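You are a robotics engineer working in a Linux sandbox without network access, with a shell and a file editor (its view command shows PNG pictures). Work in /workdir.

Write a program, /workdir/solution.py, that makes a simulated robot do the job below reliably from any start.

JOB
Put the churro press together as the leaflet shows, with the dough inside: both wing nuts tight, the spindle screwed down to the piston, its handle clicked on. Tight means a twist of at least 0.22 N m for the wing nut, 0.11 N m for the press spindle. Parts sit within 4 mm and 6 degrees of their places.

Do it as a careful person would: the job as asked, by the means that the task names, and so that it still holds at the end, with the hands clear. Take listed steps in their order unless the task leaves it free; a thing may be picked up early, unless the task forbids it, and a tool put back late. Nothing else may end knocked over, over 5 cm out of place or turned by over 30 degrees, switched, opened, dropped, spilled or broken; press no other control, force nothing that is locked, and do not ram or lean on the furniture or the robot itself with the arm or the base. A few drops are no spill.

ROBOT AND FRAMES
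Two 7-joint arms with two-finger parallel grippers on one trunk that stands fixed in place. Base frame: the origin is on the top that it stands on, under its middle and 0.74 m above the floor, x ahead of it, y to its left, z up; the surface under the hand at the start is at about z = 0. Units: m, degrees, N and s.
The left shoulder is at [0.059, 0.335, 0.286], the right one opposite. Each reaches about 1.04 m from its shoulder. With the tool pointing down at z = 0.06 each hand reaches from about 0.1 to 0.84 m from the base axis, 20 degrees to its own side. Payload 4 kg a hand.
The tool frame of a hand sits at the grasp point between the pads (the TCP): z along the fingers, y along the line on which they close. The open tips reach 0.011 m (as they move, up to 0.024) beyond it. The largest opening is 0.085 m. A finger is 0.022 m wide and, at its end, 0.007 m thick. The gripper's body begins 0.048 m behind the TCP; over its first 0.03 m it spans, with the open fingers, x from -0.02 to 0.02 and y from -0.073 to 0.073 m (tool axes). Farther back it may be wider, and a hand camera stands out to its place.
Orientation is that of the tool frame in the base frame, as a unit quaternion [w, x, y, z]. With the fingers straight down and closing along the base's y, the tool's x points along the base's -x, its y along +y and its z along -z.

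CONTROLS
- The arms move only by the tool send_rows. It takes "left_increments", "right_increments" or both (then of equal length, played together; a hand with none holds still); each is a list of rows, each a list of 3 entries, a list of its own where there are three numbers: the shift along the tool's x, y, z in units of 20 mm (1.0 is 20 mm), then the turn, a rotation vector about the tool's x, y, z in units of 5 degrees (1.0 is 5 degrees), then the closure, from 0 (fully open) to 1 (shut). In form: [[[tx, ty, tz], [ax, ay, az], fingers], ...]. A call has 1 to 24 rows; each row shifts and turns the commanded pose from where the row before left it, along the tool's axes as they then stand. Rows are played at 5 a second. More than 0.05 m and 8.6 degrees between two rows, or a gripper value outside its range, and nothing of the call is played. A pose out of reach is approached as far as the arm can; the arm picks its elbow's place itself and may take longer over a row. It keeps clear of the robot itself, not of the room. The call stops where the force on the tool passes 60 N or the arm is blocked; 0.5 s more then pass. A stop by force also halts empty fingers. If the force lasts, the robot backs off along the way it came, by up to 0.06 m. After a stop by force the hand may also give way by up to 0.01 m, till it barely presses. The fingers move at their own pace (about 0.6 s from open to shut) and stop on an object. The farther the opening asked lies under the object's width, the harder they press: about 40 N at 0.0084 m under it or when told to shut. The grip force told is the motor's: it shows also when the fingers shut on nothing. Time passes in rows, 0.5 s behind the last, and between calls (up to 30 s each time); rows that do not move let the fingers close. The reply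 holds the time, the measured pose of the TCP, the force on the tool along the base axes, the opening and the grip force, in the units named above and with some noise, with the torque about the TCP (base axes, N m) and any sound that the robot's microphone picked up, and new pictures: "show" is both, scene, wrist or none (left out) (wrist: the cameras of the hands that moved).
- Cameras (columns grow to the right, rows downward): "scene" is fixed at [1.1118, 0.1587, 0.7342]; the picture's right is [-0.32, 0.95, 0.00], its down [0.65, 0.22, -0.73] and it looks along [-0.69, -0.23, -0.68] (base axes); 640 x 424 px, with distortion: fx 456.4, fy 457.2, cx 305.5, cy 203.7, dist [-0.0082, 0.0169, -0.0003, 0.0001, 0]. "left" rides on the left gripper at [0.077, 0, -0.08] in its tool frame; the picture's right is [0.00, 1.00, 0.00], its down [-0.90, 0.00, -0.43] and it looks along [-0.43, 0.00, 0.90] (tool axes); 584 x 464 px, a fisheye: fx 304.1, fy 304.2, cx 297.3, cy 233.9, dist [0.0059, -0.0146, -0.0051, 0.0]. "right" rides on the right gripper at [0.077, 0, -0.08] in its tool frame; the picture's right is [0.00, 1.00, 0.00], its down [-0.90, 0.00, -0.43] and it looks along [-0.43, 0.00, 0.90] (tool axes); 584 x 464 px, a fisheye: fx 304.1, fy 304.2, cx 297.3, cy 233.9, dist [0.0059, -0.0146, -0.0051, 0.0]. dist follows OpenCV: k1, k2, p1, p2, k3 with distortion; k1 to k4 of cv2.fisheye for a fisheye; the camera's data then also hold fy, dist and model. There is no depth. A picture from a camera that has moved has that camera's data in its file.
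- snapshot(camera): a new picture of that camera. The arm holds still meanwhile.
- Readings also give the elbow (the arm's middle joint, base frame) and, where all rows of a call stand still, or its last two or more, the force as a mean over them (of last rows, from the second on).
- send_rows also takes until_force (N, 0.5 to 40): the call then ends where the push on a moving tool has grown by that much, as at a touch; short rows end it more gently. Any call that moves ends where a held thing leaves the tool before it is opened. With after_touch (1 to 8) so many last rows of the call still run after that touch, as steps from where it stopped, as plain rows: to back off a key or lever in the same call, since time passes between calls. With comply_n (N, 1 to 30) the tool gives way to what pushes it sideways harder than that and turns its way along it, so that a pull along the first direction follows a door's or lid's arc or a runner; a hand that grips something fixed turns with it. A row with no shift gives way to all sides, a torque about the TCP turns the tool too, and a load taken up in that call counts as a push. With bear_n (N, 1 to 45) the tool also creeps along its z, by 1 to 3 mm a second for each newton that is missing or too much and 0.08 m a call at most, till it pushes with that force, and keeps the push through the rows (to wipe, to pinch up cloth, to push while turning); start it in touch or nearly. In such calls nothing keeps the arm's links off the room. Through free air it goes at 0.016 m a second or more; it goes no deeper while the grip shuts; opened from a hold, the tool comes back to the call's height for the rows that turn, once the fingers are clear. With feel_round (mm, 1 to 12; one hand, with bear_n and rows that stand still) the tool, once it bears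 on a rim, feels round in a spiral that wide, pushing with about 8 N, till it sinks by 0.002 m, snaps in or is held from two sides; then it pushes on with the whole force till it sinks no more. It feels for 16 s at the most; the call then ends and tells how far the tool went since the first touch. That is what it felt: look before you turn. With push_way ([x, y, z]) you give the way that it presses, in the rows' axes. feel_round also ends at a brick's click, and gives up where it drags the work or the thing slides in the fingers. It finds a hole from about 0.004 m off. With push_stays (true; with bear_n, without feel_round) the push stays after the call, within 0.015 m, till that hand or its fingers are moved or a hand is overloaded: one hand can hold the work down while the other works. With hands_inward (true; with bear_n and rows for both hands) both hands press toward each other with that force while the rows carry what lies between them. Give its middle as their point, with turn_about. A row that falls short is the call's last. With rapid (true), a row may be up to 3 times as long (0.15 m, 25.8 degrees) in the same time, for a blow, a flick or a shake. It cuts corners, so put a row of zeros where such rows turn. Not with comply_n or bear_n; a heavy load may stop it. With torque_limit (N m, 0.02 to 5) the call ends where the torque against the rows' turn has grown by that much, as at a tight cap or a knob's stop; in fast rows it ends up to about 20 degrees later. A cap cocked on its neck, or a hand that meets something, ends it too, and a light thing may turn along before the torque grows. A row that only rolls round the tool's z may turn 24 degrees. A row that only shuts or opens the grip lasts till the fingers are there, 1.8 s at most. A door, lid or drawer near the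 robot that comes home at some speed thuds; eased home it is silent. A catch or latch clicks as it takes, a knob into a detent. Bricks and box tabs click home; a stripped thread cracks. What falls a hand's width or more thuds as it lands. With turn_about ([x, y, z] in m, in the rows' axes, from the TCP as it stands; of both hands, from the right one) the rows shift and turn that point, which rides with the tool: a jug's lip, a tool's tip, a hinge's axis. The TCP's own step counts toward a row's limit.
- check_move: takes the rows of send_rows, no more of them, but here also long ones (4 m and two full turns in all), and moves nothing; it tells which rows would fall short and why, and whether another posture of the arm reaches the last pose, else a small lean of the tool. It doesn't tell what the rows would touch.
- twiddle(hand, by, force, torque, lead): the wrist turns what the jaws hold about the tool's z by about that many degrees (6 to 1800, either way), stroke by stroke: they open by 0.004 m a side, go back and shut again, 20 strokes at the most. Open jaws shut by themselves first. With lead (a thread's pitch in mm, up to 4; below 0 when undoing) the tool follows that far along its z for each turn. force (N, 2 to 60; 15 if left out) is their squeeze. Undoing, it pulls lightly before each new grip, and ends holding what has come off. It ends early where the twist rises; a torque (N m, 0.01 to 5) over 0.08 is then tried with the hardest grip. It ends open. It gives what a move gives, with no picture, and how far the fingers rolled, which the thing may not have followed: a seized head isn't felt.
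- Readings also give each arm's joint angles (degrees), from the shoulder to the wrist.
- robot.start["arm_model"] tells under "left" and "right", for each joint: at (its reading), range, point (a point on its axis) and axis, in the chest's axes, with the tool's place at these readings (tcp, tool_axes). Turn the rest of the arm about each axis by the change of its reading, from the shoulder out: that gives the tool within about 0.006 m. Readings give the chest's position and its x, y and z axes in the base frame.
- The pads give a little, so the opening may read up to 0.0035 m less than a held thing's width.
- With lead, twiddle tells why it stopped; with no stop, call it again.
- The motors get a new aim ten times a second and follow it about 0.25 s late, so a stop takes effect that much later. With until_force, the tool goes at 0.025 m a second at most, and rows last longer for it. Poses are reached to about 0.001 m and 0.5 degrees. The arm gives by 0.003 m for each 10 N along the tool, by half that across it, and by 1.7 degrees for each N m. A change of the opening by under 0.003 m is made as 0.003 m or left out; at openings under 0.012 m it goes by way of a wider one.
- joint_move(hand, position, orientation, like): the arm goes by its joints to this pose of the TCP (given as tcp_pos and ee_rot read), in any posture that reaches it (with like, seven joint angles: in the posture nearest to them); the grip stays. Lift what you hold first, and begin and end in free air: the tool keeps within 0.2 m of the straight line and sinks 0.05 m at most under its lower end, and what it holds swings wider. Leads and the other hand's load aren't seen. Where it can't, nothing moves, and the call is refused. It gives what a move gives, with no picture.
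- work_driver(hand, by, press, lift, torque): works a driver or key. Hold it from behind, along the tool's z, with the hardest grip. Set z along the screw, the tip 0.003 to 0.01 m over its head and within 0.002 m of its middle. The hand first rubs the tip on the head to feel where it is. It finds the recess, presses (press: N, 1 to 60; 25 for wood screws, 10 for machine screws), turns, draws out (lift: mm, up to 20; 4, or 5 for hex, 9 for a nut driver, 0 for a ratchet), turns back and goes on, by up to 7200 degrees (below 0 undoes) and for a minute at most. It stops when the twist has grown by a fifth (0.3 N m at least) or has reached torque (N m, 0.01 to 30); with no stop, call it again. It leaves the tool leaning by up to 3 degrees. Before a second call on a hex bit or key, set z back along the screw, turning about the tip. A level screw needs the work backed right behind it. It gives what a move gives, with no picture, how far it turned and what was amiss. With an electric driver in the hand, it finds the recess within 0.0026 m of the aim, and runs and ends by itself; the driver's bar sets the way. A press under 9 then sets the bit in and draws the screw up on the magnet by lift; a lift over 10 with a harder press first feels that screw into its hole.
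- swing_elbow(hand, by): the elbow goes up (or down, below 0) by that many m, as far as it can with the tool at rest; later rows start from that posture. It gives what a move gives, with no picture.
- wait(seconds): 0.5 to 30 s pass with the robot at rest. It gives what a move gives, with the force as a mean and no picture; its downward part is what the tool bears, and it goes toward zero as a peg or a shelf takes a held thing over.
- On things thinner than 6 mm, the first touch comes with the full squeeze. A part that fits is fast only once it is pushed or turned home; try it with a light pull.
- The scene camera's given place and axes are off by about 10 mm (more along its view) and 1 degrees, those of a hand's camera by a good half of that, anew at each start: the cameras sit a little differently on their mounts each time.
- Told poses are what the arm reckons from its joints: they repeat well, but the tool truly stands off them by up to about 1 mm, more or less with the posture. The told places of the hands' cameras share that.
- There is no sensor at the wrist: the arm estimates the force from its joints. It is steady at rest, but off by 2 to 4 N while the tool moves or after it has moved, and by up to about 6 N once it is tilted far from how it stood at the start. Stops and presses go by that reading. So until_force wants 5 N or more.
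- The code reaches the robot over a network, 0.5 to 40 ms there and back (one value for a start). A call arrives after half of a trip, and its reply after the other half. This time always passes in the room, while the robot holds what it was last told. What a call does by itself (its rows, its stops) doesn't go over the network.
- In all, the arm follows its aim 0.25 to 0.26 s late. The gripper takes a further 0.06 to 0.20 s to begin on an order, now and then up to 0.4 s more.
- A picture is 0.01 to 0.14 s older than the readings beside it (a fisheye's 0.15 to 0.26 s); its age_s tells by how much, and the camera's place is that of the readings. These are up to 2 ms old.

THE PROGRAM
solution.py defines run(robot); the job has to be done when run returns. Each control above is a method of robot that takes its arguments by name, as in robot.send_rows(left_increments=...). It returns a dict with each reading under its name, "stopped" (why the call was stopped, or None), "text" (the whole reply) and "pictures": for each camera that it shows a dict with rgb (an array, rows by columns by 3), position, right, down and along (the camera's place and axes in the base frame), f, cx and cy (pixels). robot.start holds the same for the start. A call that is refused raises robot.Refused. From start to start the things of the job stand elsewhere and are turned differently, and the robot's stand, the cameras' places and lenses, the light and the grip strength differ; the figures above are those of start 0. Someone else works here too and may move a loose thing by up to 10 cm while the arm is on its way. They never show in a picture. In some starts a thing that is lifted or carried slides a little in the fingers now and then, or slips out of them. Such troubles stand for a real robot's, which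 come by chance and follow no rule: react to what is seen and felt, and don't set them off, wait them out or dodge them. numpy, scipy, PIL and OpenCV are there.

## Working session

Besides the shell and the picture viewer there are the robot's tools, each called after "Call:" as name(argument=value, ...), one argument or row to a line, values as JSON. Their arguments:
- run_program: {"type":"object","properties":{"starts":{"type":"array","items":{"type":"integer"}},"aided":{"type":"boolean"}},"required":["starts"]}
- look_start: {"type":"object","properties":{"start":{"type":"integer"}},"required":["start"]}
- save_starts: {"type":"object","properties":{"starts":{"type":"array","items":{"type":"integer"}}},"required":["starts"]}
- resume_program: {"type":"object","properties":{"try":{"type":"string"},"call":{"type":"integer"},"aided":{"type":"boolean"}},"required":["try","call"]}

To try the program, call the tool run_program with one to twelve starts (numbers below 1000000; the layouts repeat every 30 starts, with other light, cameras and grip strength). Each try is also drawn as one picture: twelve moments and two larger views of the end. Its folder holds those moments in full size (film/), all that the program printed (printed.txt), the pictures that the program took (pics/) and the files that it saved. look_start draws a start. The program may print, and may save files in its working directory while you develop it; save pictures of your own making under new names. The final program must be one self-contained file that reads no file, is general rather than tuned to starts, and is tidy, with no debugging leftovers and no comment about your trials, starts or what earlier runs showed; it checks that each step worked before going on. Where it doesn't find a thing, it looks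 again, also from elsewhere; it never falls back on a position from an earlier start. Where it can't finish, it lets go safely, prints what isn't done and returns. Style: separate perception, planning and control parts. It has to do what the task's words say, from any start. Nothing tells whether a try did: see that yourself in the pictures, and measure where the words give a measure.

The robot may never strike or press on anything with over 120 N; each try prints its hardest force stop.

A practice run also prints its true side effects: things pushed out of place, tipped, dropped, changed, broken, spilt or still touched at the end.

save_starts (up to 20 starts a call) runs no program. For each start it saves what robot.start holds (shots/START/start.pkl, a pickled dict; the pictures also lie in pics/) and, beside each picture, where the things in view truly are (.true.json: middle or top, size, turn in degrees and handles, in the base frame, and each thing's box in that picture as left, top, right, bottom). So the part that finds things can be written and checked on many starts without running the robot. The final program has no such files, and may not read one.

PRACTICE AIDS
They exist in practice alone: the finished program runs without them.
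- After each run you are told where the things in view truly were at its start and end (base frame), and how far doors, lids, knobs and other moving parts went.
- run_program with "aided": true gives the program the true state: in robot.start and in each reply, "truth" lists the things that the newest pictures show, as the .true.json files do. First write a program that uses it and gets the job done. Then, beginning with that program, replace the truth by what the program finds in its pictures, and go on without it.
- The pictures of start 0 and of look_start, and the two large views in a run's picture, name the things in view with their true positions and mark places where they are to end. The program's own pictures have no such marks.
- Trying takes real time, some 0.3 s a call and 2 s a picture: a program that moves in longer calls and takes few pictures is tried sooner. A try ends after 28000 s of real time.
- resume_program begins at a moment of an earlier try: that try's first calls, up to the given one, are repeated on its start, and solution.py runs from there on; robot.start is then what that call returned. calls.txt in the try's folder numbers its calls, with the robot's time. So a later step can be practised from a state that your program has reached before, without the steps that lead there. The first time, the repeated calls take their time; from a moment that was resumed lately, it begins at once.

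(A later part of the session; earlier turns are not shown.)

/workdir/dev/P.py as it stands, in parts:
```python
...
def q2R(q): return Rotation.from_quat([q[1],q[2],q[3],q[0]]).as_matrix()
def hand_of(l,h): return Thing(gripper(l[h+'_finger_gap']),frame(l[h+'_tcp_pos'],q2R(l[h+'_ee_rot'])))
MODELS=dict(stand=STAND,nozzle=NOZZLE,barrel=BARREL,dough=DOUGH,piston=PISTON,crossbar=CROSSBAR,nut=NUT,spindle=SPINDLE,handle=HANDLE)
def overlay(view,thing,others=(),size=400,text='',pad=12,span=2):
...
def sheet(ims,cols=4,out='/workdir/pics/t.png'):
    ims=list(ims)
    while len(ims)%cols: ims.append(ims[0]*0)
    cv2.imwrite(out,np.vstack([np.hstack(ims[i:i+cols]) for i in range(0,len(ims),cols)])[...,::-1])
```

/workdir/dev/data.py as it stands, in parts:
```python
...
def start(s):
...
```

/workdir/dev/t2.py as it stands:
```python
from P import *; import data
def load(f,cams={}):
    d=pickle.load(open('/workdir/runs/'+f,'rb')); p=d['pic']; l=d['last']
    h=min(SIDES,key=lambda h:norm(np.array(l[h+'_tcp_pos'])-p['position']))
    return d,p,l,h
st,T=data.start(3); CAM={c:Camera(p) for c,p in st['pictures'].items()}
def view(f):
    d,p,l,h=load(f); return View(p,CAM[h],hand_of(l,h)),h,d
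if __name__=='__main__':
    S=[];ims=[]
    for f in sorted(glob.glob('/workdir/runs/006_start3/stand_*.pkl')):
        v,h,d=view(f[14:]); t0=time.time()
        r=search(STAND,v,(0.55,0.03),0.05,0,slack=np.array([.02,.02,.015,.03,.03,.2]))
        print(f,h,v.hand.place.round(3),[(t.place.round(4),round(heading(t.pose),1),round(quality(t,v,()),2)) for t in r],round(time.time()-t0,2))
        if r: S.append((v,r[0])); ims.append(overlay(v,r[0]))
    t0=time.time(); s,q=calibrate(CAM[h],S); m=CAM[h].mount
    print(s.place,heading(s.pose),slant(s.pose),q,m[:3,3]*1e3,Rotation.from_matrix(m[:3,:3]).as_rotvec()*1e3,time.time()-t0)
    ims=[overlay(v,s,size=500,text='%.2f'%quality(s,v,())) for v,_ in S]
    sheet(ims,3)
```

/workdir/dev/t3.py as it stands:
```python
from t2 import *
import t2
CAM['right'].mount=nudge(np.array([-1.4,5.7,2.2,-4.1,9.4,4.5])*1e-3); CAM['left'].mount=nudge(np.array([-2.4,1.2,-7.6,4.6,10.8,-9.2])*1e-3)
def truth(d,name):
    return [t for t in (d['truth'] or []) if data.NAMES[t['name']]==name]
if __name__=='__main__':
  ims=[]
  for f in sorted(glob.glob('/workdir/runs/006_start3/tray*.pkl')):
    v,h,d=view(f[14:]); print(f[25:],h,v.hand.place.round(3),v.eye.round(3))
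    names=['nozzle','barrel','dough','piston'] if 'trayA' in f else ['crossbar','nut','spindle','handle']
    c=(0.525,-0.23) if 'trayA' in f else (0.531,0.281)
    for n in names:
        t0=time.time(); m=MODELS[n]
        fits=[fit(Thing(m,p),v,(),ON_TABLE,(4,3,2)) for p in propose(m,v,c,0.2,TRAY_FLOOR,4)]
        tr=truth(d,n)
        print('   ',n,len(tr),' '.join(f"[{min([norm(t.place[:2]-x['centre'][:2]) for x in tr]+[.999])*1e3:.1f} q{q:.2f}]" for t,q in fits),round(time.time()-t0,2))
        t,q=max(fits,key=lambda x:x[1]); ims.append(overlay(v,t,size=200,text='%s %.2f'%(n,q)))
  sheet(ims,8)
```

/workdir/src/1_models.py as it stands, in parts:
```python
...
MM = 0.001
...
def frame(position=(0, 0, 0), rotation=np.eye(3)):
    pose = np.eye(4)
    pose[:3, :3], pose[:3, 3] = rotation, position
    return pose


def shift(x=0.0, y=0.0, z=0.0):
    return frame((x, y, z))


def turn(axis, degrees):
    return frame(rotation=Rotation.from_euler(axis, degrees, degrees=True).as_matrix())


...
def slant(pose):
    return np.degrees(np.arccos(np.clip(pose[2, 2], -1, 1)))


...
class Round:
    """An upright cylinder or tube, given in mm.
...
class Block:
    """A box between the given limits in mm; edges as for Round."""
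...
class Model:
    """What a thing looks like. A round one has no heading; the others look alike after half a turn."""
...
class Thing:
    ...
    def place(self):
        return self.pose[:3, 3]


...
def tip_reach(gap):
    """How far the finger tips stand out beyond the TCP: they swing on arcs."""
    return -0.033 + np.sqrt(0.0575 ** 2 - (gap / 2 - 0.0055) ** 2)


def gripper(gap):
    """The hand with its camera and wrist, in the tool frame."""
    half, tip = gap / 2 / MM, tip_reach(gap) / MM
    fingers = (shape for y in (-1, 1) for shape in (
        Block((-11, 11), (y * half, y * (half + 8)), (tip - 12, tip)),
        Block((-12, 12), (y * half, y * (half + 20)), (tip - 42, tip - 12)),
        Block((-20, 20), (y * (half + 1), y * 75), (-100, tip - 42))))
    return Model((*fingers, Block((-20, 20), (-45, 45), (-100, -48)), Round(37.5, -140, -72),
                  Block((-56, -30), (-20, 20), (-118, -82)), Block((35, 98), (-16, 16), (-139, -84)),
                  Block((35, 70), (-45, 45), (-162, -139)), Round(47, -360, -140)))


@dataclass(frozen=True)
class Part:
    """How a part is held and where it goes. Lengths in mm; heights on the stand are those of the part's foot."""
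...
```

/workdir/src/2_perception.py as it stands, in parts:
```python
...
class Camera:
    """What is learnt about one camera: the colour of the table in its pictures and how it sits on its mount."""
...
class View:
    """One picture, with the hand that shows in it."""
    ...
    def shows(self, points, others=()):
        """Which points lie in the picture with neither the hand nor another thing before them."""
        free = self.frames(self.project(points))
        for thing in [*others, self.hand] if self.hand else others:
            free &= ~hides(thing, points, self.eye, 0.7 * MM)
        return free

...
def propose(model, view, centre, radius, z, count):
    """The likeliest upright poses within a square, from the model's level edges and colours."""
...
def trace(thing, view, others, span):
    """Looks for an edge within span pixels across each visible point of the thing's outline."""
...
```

```bash
cd /workdir/dev; python - <<'E'
import pickle,glob
for f in sorted(glob.glob('/workdir/runs/006_start3/tray*.pkl')):
    d=pickle.load(open(f,'rb')); print(f[25:],[(t['name'],t['centre']) for t in d['truth'] if 'burger' in t['name'] or 'churro' not in t['name'] and 'press' not in t['name']])
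E
sed -i "s/data.NAMES\[t\['name'\]\]==name/data.NAMES.get(t['name'])==name/" t3.py; python t3.py
```

```text
trayA2_-120_60.pkl [('star nozzle', [0.6, -0.17, 0.014]), ('wing nut', [0.624, 0.219, 0.014]), ('wing nut', [0.627, 0.319, 0.014]), ('burger press plunger', [0.64, 0.77, 0.302]), ('leaflet', [0.226, -0.044, 0.133])]
trayA2_-30_65.pkl [('star nozzle', [0.6, -0.17, 0.014]), ('wing nut', [0.624, 0.219, 0.014]), ('wing nut', [0.627, 0.319, 0.014]), ('burger press plunger', [0.64, 0.77, 0.302]), ('leaflet', [0.226, -0.044, 0.133])]
trayA2_60_50.pkl [('star nozzle', [0.6, -0.17, 0.014]), ('wing nut', [0.624, 0.219, 0.014]), ('wing nut', [0.627, 0.319, 0.014]), ('burger press plunger', [0.64, 0.77, 0.302]), ('leaflet', [0.226, -0.044, 0.133])]
trayA_-120_60.pkl [('star nozzle', [0.6, -0.17, 0.014]), ('wing nut', [0.624, 0.219, 0.014]), ('wing nut', [0.627, 0.319, 0.014]), ('leaflet', [0.226, -0.044, 0.133]), ('burger press plunger', [0.64, 0.77, 0.302])]
trayA_-60_65.pkl [('star nozzle', [0.6, -0.17, 0.014]), ('wing nut', [0.624, 0.219, 0.014]), ('wing nut', [0.627, 0.319, 0.014]), ('leaflet', [0.226, -0.044, 0.133]), ('burger press plunger', [0.64, 0.77, 0.302])]
trayA_0_50.pkl [('star nozzle', [0.6, -0.17, 0.014]), ('wing nut', [0.624, 0.219, 0.014]), ('wing nut', [0.627, 0.319, 0.014]), ('leaflet', [0.226, -0.044, 0.133]), ('burger press plunger', [0.64, 0.77, 0.302])]
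trayA_60_65.pkl [('star nozzle', [0.6, -0.17, 0.014]), ('wing nut', [0.624, 0.219, 0.014]), ('wing nut', [0.627, 0.319, 0.014]), ('leaflet', [0.226, -0.044, 0.133]), ('burger press plunger', [0.64, 0.77, 0.302]), ('salad spinner basket', [0.35, 0.805, 0.169]), ('salad spinner', [0.341, 0.805, 0.187])]
trayB_0_65.pkl [('star nozzle', [0.6, -0.17, 0.014]), ('wing nut', [0.624, 0.219, 0.014]), ('wing nut', [0.627, 0.319, 0.014]), ('leaflet', [0.226, -0.044, 0.133])]
trayB_120_65.pkl [('star nozzle', [0.6, -0.17, 0.014]), ('wing nut', [0.624, 0.219, 0.014]), ('wing nut', [0.627, 0.319, 0.014]), ('leaflet', [0.226, -0.044, 0.133])]
trayB_150_55.pkl [('star nozzle', [0.6, -0.17, 0.014]), ('wing nut', [0.624, 0.219, 0.014]), ('wing nut', [0.627, 0.319, 0.014])]
trayB_60_65.pkl [('star nozzle', [0.6, -0.17, 0.014]), ('wing nut', [0.624, 0.219, 0.014]), ('wing nut', [0.627, 0.319, 0.014]), ('leaflet', [0.226, -0.044, 0.133])]
trayA2_-120_60.pkl right [ 0.6   -0.218  0.094] [ 0.638 -0.151  0.168]
    nozzle 1 [0.8 q0.97] [12.8 q0.15] [13.3 q0.18] [15.7 q0.14] 0.17
    barrel 1 [155.8 q0.22] [165.1 q0.03] [139.8 q0.20] [224.4 q0.17] 0.06
    dough 1 [0.7 q0.99] [30.0 q0.19] [9.3 q0.23] [42.7 q0.10] 0.09
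    piston 1 [0.2 q0.96] [11.4 q0.32] [121.6 q0.28] [133.5 q0.00] 0.09
trayA2_-30_65.pkl right [ 0.604 -0.222  0.092] [ 0.543 -0.188  0.173]
    nozzle 1 [0.5 q0.95] [11.9 q0.17] [12.3 q0.17] [15.7 q0.25] 0.17
    barrel 1 [180.4 q0.20] [169.4 q0.13] [232.1 q0.17] [144.7 q0.12] 0.07
    dough 1 [1.4 q1.00] [19.0 q0.26] [111.9 q0.11] [38.6 q0.07] 0.1
    piston 1 [152.1 q0.12] [246.0 q0.11] [225.1 q0.07] [136.3 q0.07] 0.1
trayA2_60_50.pkl right [ 0.592 -0.233  0.092] [ 0.546 -0.308  0.152]
    nozzle 1 [1.1 q0.88] [15.3 q0.24] [13.5 q0.28] [21.6 q0.17] 0.16
    barrel 1 [130.8 q0.21] [135.7 q0.18] [132.1 q0.13] [238.5 q0.27] 0.06
    dough 1 [1.2 q0.94] [11.3 q0.09] [13.3 q0.10] [12.2 q0.05] 0.09
    piston 1 [0.7 q0.98] [10.9 q0.33] [13.3 q0.23] [155.6 q0.11] 0.1
trayA_-120_60.pkl right [ 0.544 -0.207  0.147] [ 0.581 -0.139  0.221]
    nozzle 1 [1.0 q0.93] [14.5 q0.20] [11.5 q0.26] [14.1 q0.22] 0.16
    barrel 1 [1.3 q0.94] [223.8 q0.15] [170.5 q0.20] [152.6 q0.28] 0.06
    dough 1 [1.4 q1.00] [21.7 q0.29] [121.4 q0.17] [38.5 q0.07] 0.09
    piston 1 [1.0 q0.89] [16.8 q0.11] [134.4 q0.18] [126.7 q0.19] 0.09
trayA_-60_65.pkl right [ 0.521 -0.216  0.149] [ 0.485 -0.156  0.229]
    nozzle 1 [0.5 q0.95] [11.7 q0.40] [13.9 q0.24] [14.9 q0.23] 0.16
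    barrel 1 [0.9 q0.93] [134.5 q0.29] [189.8 q0.07] [122.2 q0.34] 0.06
    dough 1 [1.6 q0.98] [14.7 q0.16] [33.6 q0.20] [120.6 q0.09] 0.09
    piston 1 [0.6 q0.87] [14.0 q0.16] [17.2 q0.16] [137.2 q0.16] 0.09
trayA_0_50.pkl right [ 0.484 -0.23   0.14 ] [ 0.395 -0.231  0.2  ]
    nozzle 1 [0.2 q0.81] [14.5 q0.41] [12.6 q0.36] [20.6 q0.21] 0.16
    barrel 1 [0.7 q0.77] [188.2 q0.32] [114.5 q0.19] [104.0 q0.17] 0.06
    dough 1 [1.0 q0.93] [3.3 q0.43] [25.8 q0.15] [44.7 q0.13] 0.09
    piston 1 [0.3 q0.82] [15.4 q0.20] [15.6 q0.17] [14.4 q0.20] 0.09
trayA_60_65.pkl right [ 0.521 -0.244  0.149] [ 0.487 -0.305  0.23 ]
    nozzle 1 [0.8 q0.86] [14.4 q0.32] [13.2 q0.25] [17.8 q0.24] 0.16
    barrel 1 [0.4 q0.84] [124.6 q0.20] [124.5 q0.14] [263.7 q0.00] 0.06
    dough 1 [1.4 q0.99] [15.6 q0.21] [106.6 q0.13] [20.7 q0.08] 0.09
    piston 1 [0.8 q0.89] [15.3 q0.16] [15.7 q0.15] [135.7 q0.13] 0.09
trayB_0_65.pkl left [0.546 0.27  0.102] [0.469 0.267 0.19 ]
    crossbar 1 [0.8 q0.00] [16.2 q0.00] [17.5 q0.00] [29.2 q0.00] 0.23
    nut 2 [1.0 q0.00] [0.5 q0.00] [88.8 q0.00] [14.5 q0.00] 0.19
    spindle 1 [1.8 q0.00] [314.3 q0.00] [209.6 q0.00] [282.3 q0.00] 0.06
    handle 1 [1.4 q0.00] [242.7 q0.00] [243.4 q0.00] [244.4 q0.00] 0.21
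trayB_120_65.pkl left [0.552 0.267 0.101] [0.594 0.2   0.189]
    crossbar 1 [2.3 q0.00] [16.2 q0.00] [17.7 q0.00] [31.0 q0.00] 0.24
    nut 2 [1.6 q0.00] [2.5 q0.00] [92.2 q0.00] [14.7 q0.00] 0.19
    spindle 1 [153.1 q0.00] [129.5 q0.00] [204.9 q0.00] [187.7 q0.00] 0.06
    handle 1 [2.5 q0.00] [16.0 q0.00] [207.1 q0.00] [81.7 q0.00] 0.22
trayB_150_55.pkl left [0.567 0.26  0.1  ] [0.649 0.215 0.174]
    crossbar 1 [2.3 q0.00] [12.5 q0.00] [14.4 q0.00] [25.5 q0.00] 0.23
    nut 2 [2.5 q0.00] [1.8 q0.00] [92.2 q0.00] [18.6 q0.00] 0.19
    spindle 1 [114.0 q0.00] [283.8 q0.00] [159.5 q0.00] [264.0 q0.00] 0.06
    handle 1 [3.2 q0.00] [16.0 q0.00] [93.7 q0.00] [166.2 q0.00] 0.22
trayB_60_65.pkl left [0.548 0.266 0.101] [0.512 0.196 0.188]
    crossbar 1 [2.5 q0.00] [16.2 q0.00] [12.1 q0.00] [25.1 q0.00] 0.24
    nut 2 [0.5 q0.00] [1.0 q0.00] [90.8 q0.00] [14.5 q0.00] 0.19
    spindle 1 [1.6 q0.00] [173.5 q0.00] [47.5 q0.00] [77.1 q0.00] 0.06
    handle 1 [1.1 q0.00] [225.3 q0.00] [170.6 q0.00] [240.3 q0.00] 0.22
```

```bash
cd /workdir; python - <<'E'
s=open('src/1_models.py').read()
old=s[s.index('def gripper(gap):'):s.index('@dataclass(frozen=True)\nclass Part')]
new='''def jaws(gap):
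    """The front of the hand, which shows in its own camera, in the tool frame."""
    half, tip = gap / 2 / MM, tip_reach(gap) / MM
    fingers = (shape for y in (-1, 1) for shape in (
        Block((-11, 11), (y * half, y * (half + 8)), (tip - 12, tip)),
        Block((-12, 12), (y * half, y * (half + 20)), (tip - 42, tip - 12)),
        Block((-20, 20), (y * (half + 1), y * 75), (-100, tip - 42))))
    return Model((*fingers, Block((-20, 20), (-45, 45), (-100, -48)), Round(37.5, -140, -72)))


def gripper(gap):
    """The whole hand with its camera and wrist, in the tool frame."""
    return Model((*jaws(gap).shapes, Block((-56, -30), (-20, 20), (-118, -82)), Block((35, 98), (-16, 16), (-139, -84)),
                  Block((35, 70), (-45, 45), (-162, -139)), Round(47, -360, -140)))


'''
open('src/1_models.py','w').write(s.replace(old,new))
E
sed -i 's/Thing(gripper(l\[h/Thing(jaws(l[h/' dev/P.py; cd dev; python t3.py | tail -20
```

```text
trayB_0_65.pkl left [0.546 0.27  0.102] [0.469 0.267 0.19 ]
    crossbar 1 [1.5 q0.98] [17.3 q0.45] [17.4 q0.40] [28.8 q0.28] 0.28
    nut 2 [2.5 q0.78] [1.6 q0.63] [88.5 q0.15] [13.6 q0.40] 0.22
    spindle 1 [1.0 q0.81] [314.3 q0.00] [209.6 q0.00] [285.9 q0.55] 0.08
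    handle 1 [2.0 q0.83] [242.7 q0.00] [243.4 q0.00] [244.4 q0.00] 0.23
trayB_120_65.pkl left [0.552 0.267 0.101] [0.594 0.2   0.189]
    crossbar 1 [1.5 q0.96] [16.9 q0.46] [17.5 q0.41] [30.4 q0.29] 0.29
    nut 2 [2.4 q0.87] [2.4 q0.57] [93.4 q0.30] [13.3 q0.27] 0.23
    spindle 1 [152.6 q0.44] [129.2 q0.51] [204.9 q0.00] [187.7 q0.35] 0.09
    handle 1 [0.4 q0.95] [16.4 q0.47] [207.1 q0.00] [81.7 q0.00] 0.24
trayB_150_55.pkl left [0.567 0.26  0.1  ] [0.649 0.215 0.174]
    crossbar 1 [2.0 q0.92] [12.1 q0.49] [13.6 q0.48] [26.6 q0.31] 0.28
    nut 2 [1.3 q0.89] [1.1 q0.83] [92.7 q0.38] [18.3 q0.26] 0.23
    spindle 1 [117.2 q0.41] [280.0 q0.54] [158.5 q0.41] [260.7 q0.63] 0.09
    handle 1 [1.0 q0.92] [15.9 q0.62] [93.7 q0.00] [166.2 q0.00] 0.24
trayB_60_65.pkl left [0.548 0.266 0.101] [0.512 0.196 0.188]
    crossbar 1 [1.6 q0.87] [16.6 q0.38] [12.3 q0.43] [25.8 q0.28] 0.29
    nut 2 [1.6 q0.84] [2.4 q0.69] [92.6 q0.30] [14.1 q0.31] 0.23
    spindle 1 [2.5 q0.85] [173.0 q0.37] [43.9 q0.37] [77.1 q0.00] 0.09
    handle 1 [1.0 q0.73] [225.3 q0.00] [170.6 q0.00] [240.3 q0.00] 0.24
```

View /workdir/pics/t.png

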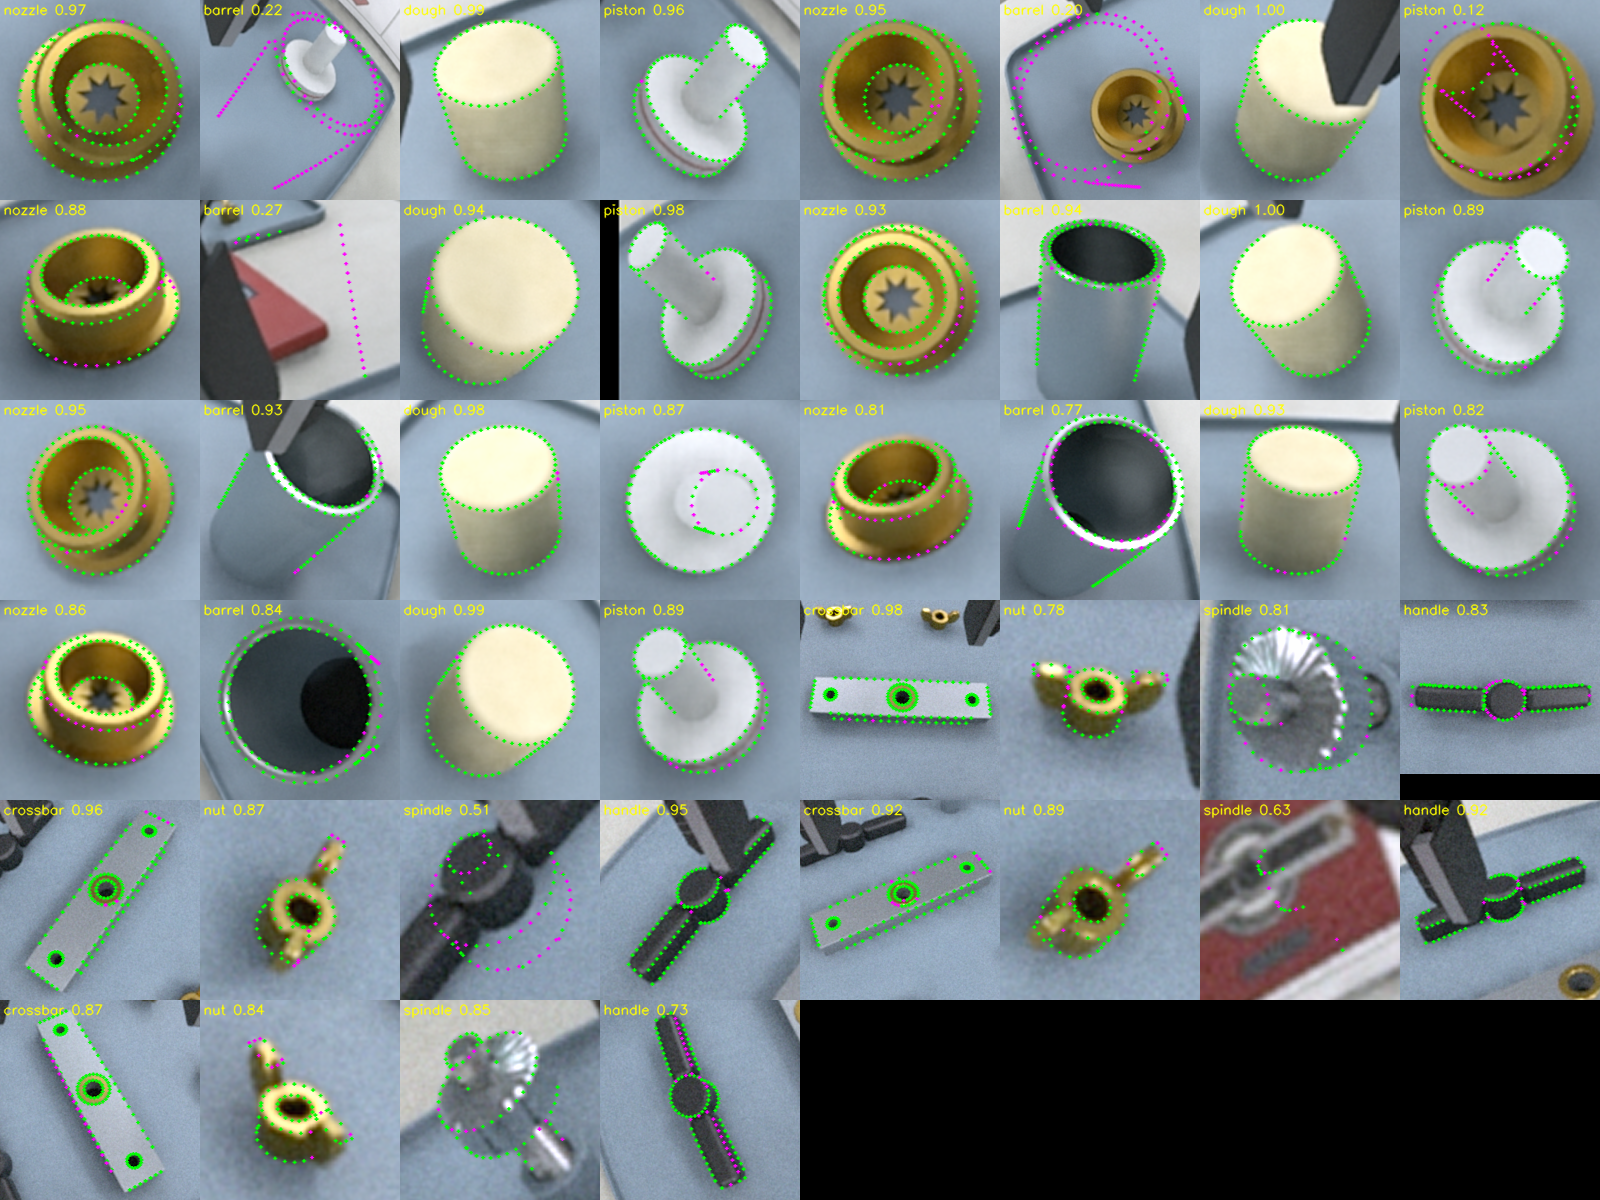

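```bash
cd /workdir/dev; cat > t4.py <<'E'
from P import *; import data, collections
R=collections.defaultdict(list); ims=[]
for s in range(0,30):
    d,T=data.start(s); V={c:View(p,Camera(p),hand_of(d,c) if c!='scene' else None) for c,p in d['pictures'].items()}
    trays=[t for t in T if t['name']=='tray']
    for c in ('left','right'):
        v=V[c]
        for n,m in MODELS.items():
            tr=[t for t in T if t['name']==n]
            if not tr or not trays: continue
            vis=[t for t in tr if v.shows(np.array([t['centre']])+np.array([[0,0,0],[.03,0,0],[-.03,0,0],[0,.03,0],[0,-.03,0]])).all() and norm(np.array(t['centre'][:2])-v.eye[:2])<0.25]
            if not vis: continue
            cen=min(trays,key=lambda t:norm(np.subtract(t['centre'],tr[0]['centre'])))['centre'] if n!='stand' else tr[0]['centre']
            z=0 if n=='stand' else TRAY_FLOOR
            fits=[fit(Thing(m,p),v,(),np.array([.01,.01,.006,.01,.01,.2]),(4,3,2)) for p in propose(m,v,cen,0.2 if n!='stand' else .06,z,4)]
            e=[min(norm(t.place[:2]-x['centre'][:2]) for x in tr) for t,q in fits]
            good=[q for (t,q),x in zip(fits,e) if x<.02]; bad=[q for (t,q),x in zip(fits,e) if x>.035]
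            R[n].append((s,c[0],max(good+[0]),max(bad+[0]),e[0]<.02))
            if max(good+[0])<max(bad+[0])+.1:
                t,q=max(fits,key=lambda x:x[1]); ims.append(overlay(v,t,size=200,text='%d %s %.2f %.2f'%(s,n,q,max(good+[0]))))
for n in R:
    a=np.array([r[2:] for r in R[n]],float); print(n,len(a),'good',np.percentile(a[:,0],[0,10,50]).round(2),'bad',np.percentile(a[:,1],[50,90,100]).round(2),'first ok',a[:,2].mean().round(2),'wrong',[(r[0],r[1]) for r in R[n] if r[2]<=r[3]])
sheet(ims[:40],8)
E
python t4.py
```

```text
handle 27 good [0.67 0.7  0.73] bad [0.52 0.62 0.66] first ok 1.0 wrong []
stand 34 good [0.53 0.6  0.8 ] bad [0. 0. 0.] first ok 1.0 wrong []
nozzle 27 good [0.79 0.85 0.91] bad [0. 0. 0.] first ok 1.0 wrong []
dough 21 good [0.9  0.92 0.95] bad [0.17 0.2  0.2 ] first ok 1.0 wrong []
piston 21 good [0.79 0.8  0.85] bad [0.16 0.43 0.46] first ok 1.0 wrong []
crossbar 12 good [0.95 0.96 0.99] bad [0.2  0.29 0.32] first ok 1.0 wrong []
spindle 10 good [0.77 0.78 0.82] bad [0.62 0.69 0.71] first ok 1.0 wrong []
barrel 6 good [0.89 0.91 0.95] bad [0.46 0.52 0.55] first ok 1.0 wrong []
nut 4 good [0.73 0.74 0.8 ] bad [0.37 0.47 0.49] first ok 1.0 wrong []
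```

View /workdir/pics/t.png

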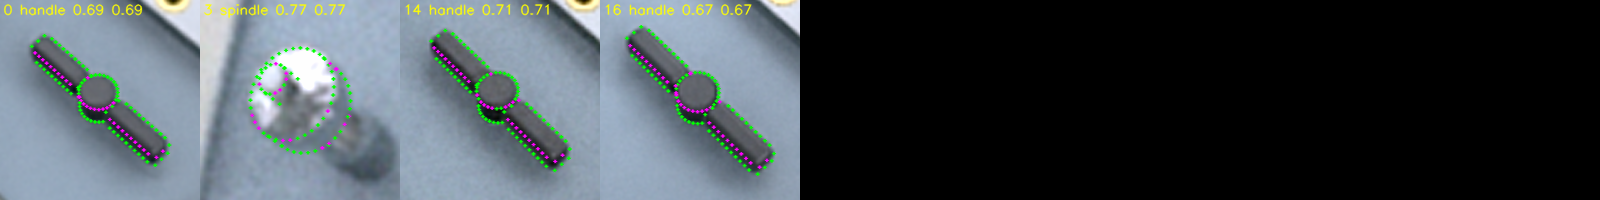

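```bash
cd /workdir/dev; cat > t5.py <<'E'
from t3 import *
ims=[]
def things(d):
    out={}
    for t in d['truth']:
        n=data.NAMES.get(t['name'])
        if n in MODELS: out.setdefault(n,[]).append(Thing(MODELS[n],shift(*t['centre'][:2],t['foot_top_z'][0])@turn('z',t['yaw'])))
    return out
AL=dict(bar='crossbar',spin='spindle',han='handle')
for f in sorted(glob.glob('/workdir/runs/008_start3/*.pkl'))+sorted(glob.glob('/workdir/runs/01[0157]_start3/*_*.pkl')):
    n,kind=f.split('/')[-1][:-4].split('_'); n=AL.get(n,n)
    if kind=='pre' and '008' in f: continue
    v,h,d=view(f[14:]); TH=things(d)
    if n not in TH: print(f,'no truth'); continue
    t=min(TH[n],key=lambda t:norm(t.place[:2]-v.hand.place[:2])); others=[x for l in TH.values() for x in l if x is not t]
    res=[]
    for k in range(4):
        off=shift(*(np.array([[1,1],[1,-1],[-1,1],[-1,-1]][k])*0.001),0)
        g,q=fit(Thing(t.model,off@t.pose),v,others,np.array([.003,.003,.0015,.02,.02,.05]))
        res.append(np.r_[(g.place-t.place)*1e3,slant(g.pose),q])
    res=np.array(res); print(f[14:17],n,kind,res.mean(0).round(2),'sd',res.std(0)[:3].round(2),len(trace(g,v,others,2).points))
    ims.append(overlay(v,g,others,size=260,text='%s %s %.2f'%(n,kind,q)))
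sheet(ims[:36],6)
E
python t5.py
```

```text
008 barrel done [-1.67 -3.76  1.71  2.44  0.78] sd [1.58 2.   0.51] 132
008 barrel held [ 0.97 -0.68  0.46  0.96  0.63] sd [0.35 1.16 0.71] 126
008 barrel over [ 0.32 -1.44  0.62  1.03  0.7 ] sd [0.8  0.57 0.42] 125
008 dough done [ 0.32 -2.63 -2.35  0.68  0.94] sd [0.06 0.11 0.13] 51
008 dough held [ 0.71  0.65 -1.19  0.87  0.97] sd [0. 0. 0.] 82
008 dough over [ 0.71 -0.98 -0.23  0.53  0.97] sd [0.07 0.14 0.16] 31
008 nozzle done [ 0.68 -0.37 -0.21  0.21  0.75] sd [0.05 0.03 0.08] 167
008 nozzle held [0.54 0.29 0.37 0.33 0.9 ] sd [0.01 0.01 0.01] 125
008 nozzle over [ 1.13  0.58 -0.59  0.48  0.92] sd [0.02 0.03 0.03] 123
008 piston done [-0.24 -1.03 -0.39  1.1   0.63] sd [0.11 0.16 0.23] 56
008 piston held [0.29 0.45 0.58 0.24 0.9 ] sd [0.04 0.03 0.08] 68
008 piston over [0.42 0.22 1.44 1.1  0.83] sd [0.05 0.03 0.18] 69
010 dough done [0. 0. 0. 0. 0.] sd [1. 1. 0.] 27
010 dough over [ 0.27  0.83 -0.63  0.99  0.57] sd [0.8  0.49 0.58] 61
010 piston done [-1.2   0.37  0.08  0.83  0.88] sd [0.23 0.27 0.12] 49
010 piston over [0.38 0.38 0.75 1.36 0.79] sd [0.08 0.13 0.17] 70
011 crossbar done [ 1.39 -0.77 -0.44  0.14  0.87] sd [0.04 0.04 0.12] 111
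011 crossbar down [ 0.74  0.04 -0.51  0.84  0.81] sd [0.32 0.74 0.71] 95
011 crossbar held [ 1.27 -0.25 -0.    0.89  0.75] sd [0.21 0.57 0.61] 117
011 crossbar over [ 1.35 -0.05 -0.06  0.73  0.85] sd [0.41 0.64 0.76] 115
011 crossbar pre [ 1.64 -0.05  0.04  0.71  0.75] sd [0.8  0.28 0.71] 132
011 nut down [ 0.24  0.01 -0.66  2.24  0.68] sd [1.03 0.55 1.14] 59
011 nut held [ 0.25  0.77 -1.59  1.61  0.57] sd [1.27 2.16 2.02] 63
011 nut over [ 1.09 -0.26  0.43  2.64  0.69] sd [0.5  0.6  0.94] 56
011 nut pre [ 0.55  0.25 -0.4   1.96  0.54] sd [1.53 1.55 1.53] 73
015 nut done [-0.63 -0.5  -2.67  2.68  0.62] sd [0.8  1.12 0.66] 49
015 nut down [ 0.27 -0.82 -1.56  1.94  0.73] sd [1.15 0.25 0.88] 61
015 nut over [ 0.01 -1.23 -1.39  1.56  0.78] sd [0.59 0.19 0.53] 60
015 spindle down [-1.34 -0.87 -1.15  1.3   0.68] sd [0.69 0.49 0.45] 66
015 spindle held [ 0.2   0.61 -0.54  1.44  0.71] sd [1.83 0.65 0.42] 69
015 spindle over [-0.47 -1.14 -0.7   0.96  0.74] sd [0.72 0.69 0.33] 66
015 spindle pre [-0.02 -0.07 -3.    1.77  0.69] sd [0.74 0.56 2.23] 83
017 handle down [ 0.83 -0.78  1.44  1.42  0.77] sd [0.83 1.52 1.23] 81
017 handle held [ 0.9  -0.97  0.75  1.97  0.76] sd [0.37 1.76 1.96] 99
017 handle over [ 0.75 -0.14  0.17  1.23  0.77] sd [0.47 1.17 1.16] 98
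017 handle pre [ 1.43 -0.08  0.54  1.68  0.81] sd [0.36 1.36 1.93] 110
017 handle pushed [ 0.57 -0.5   0.8   1.75  0.75] sd [0.66 1.48 1.03] 81
```

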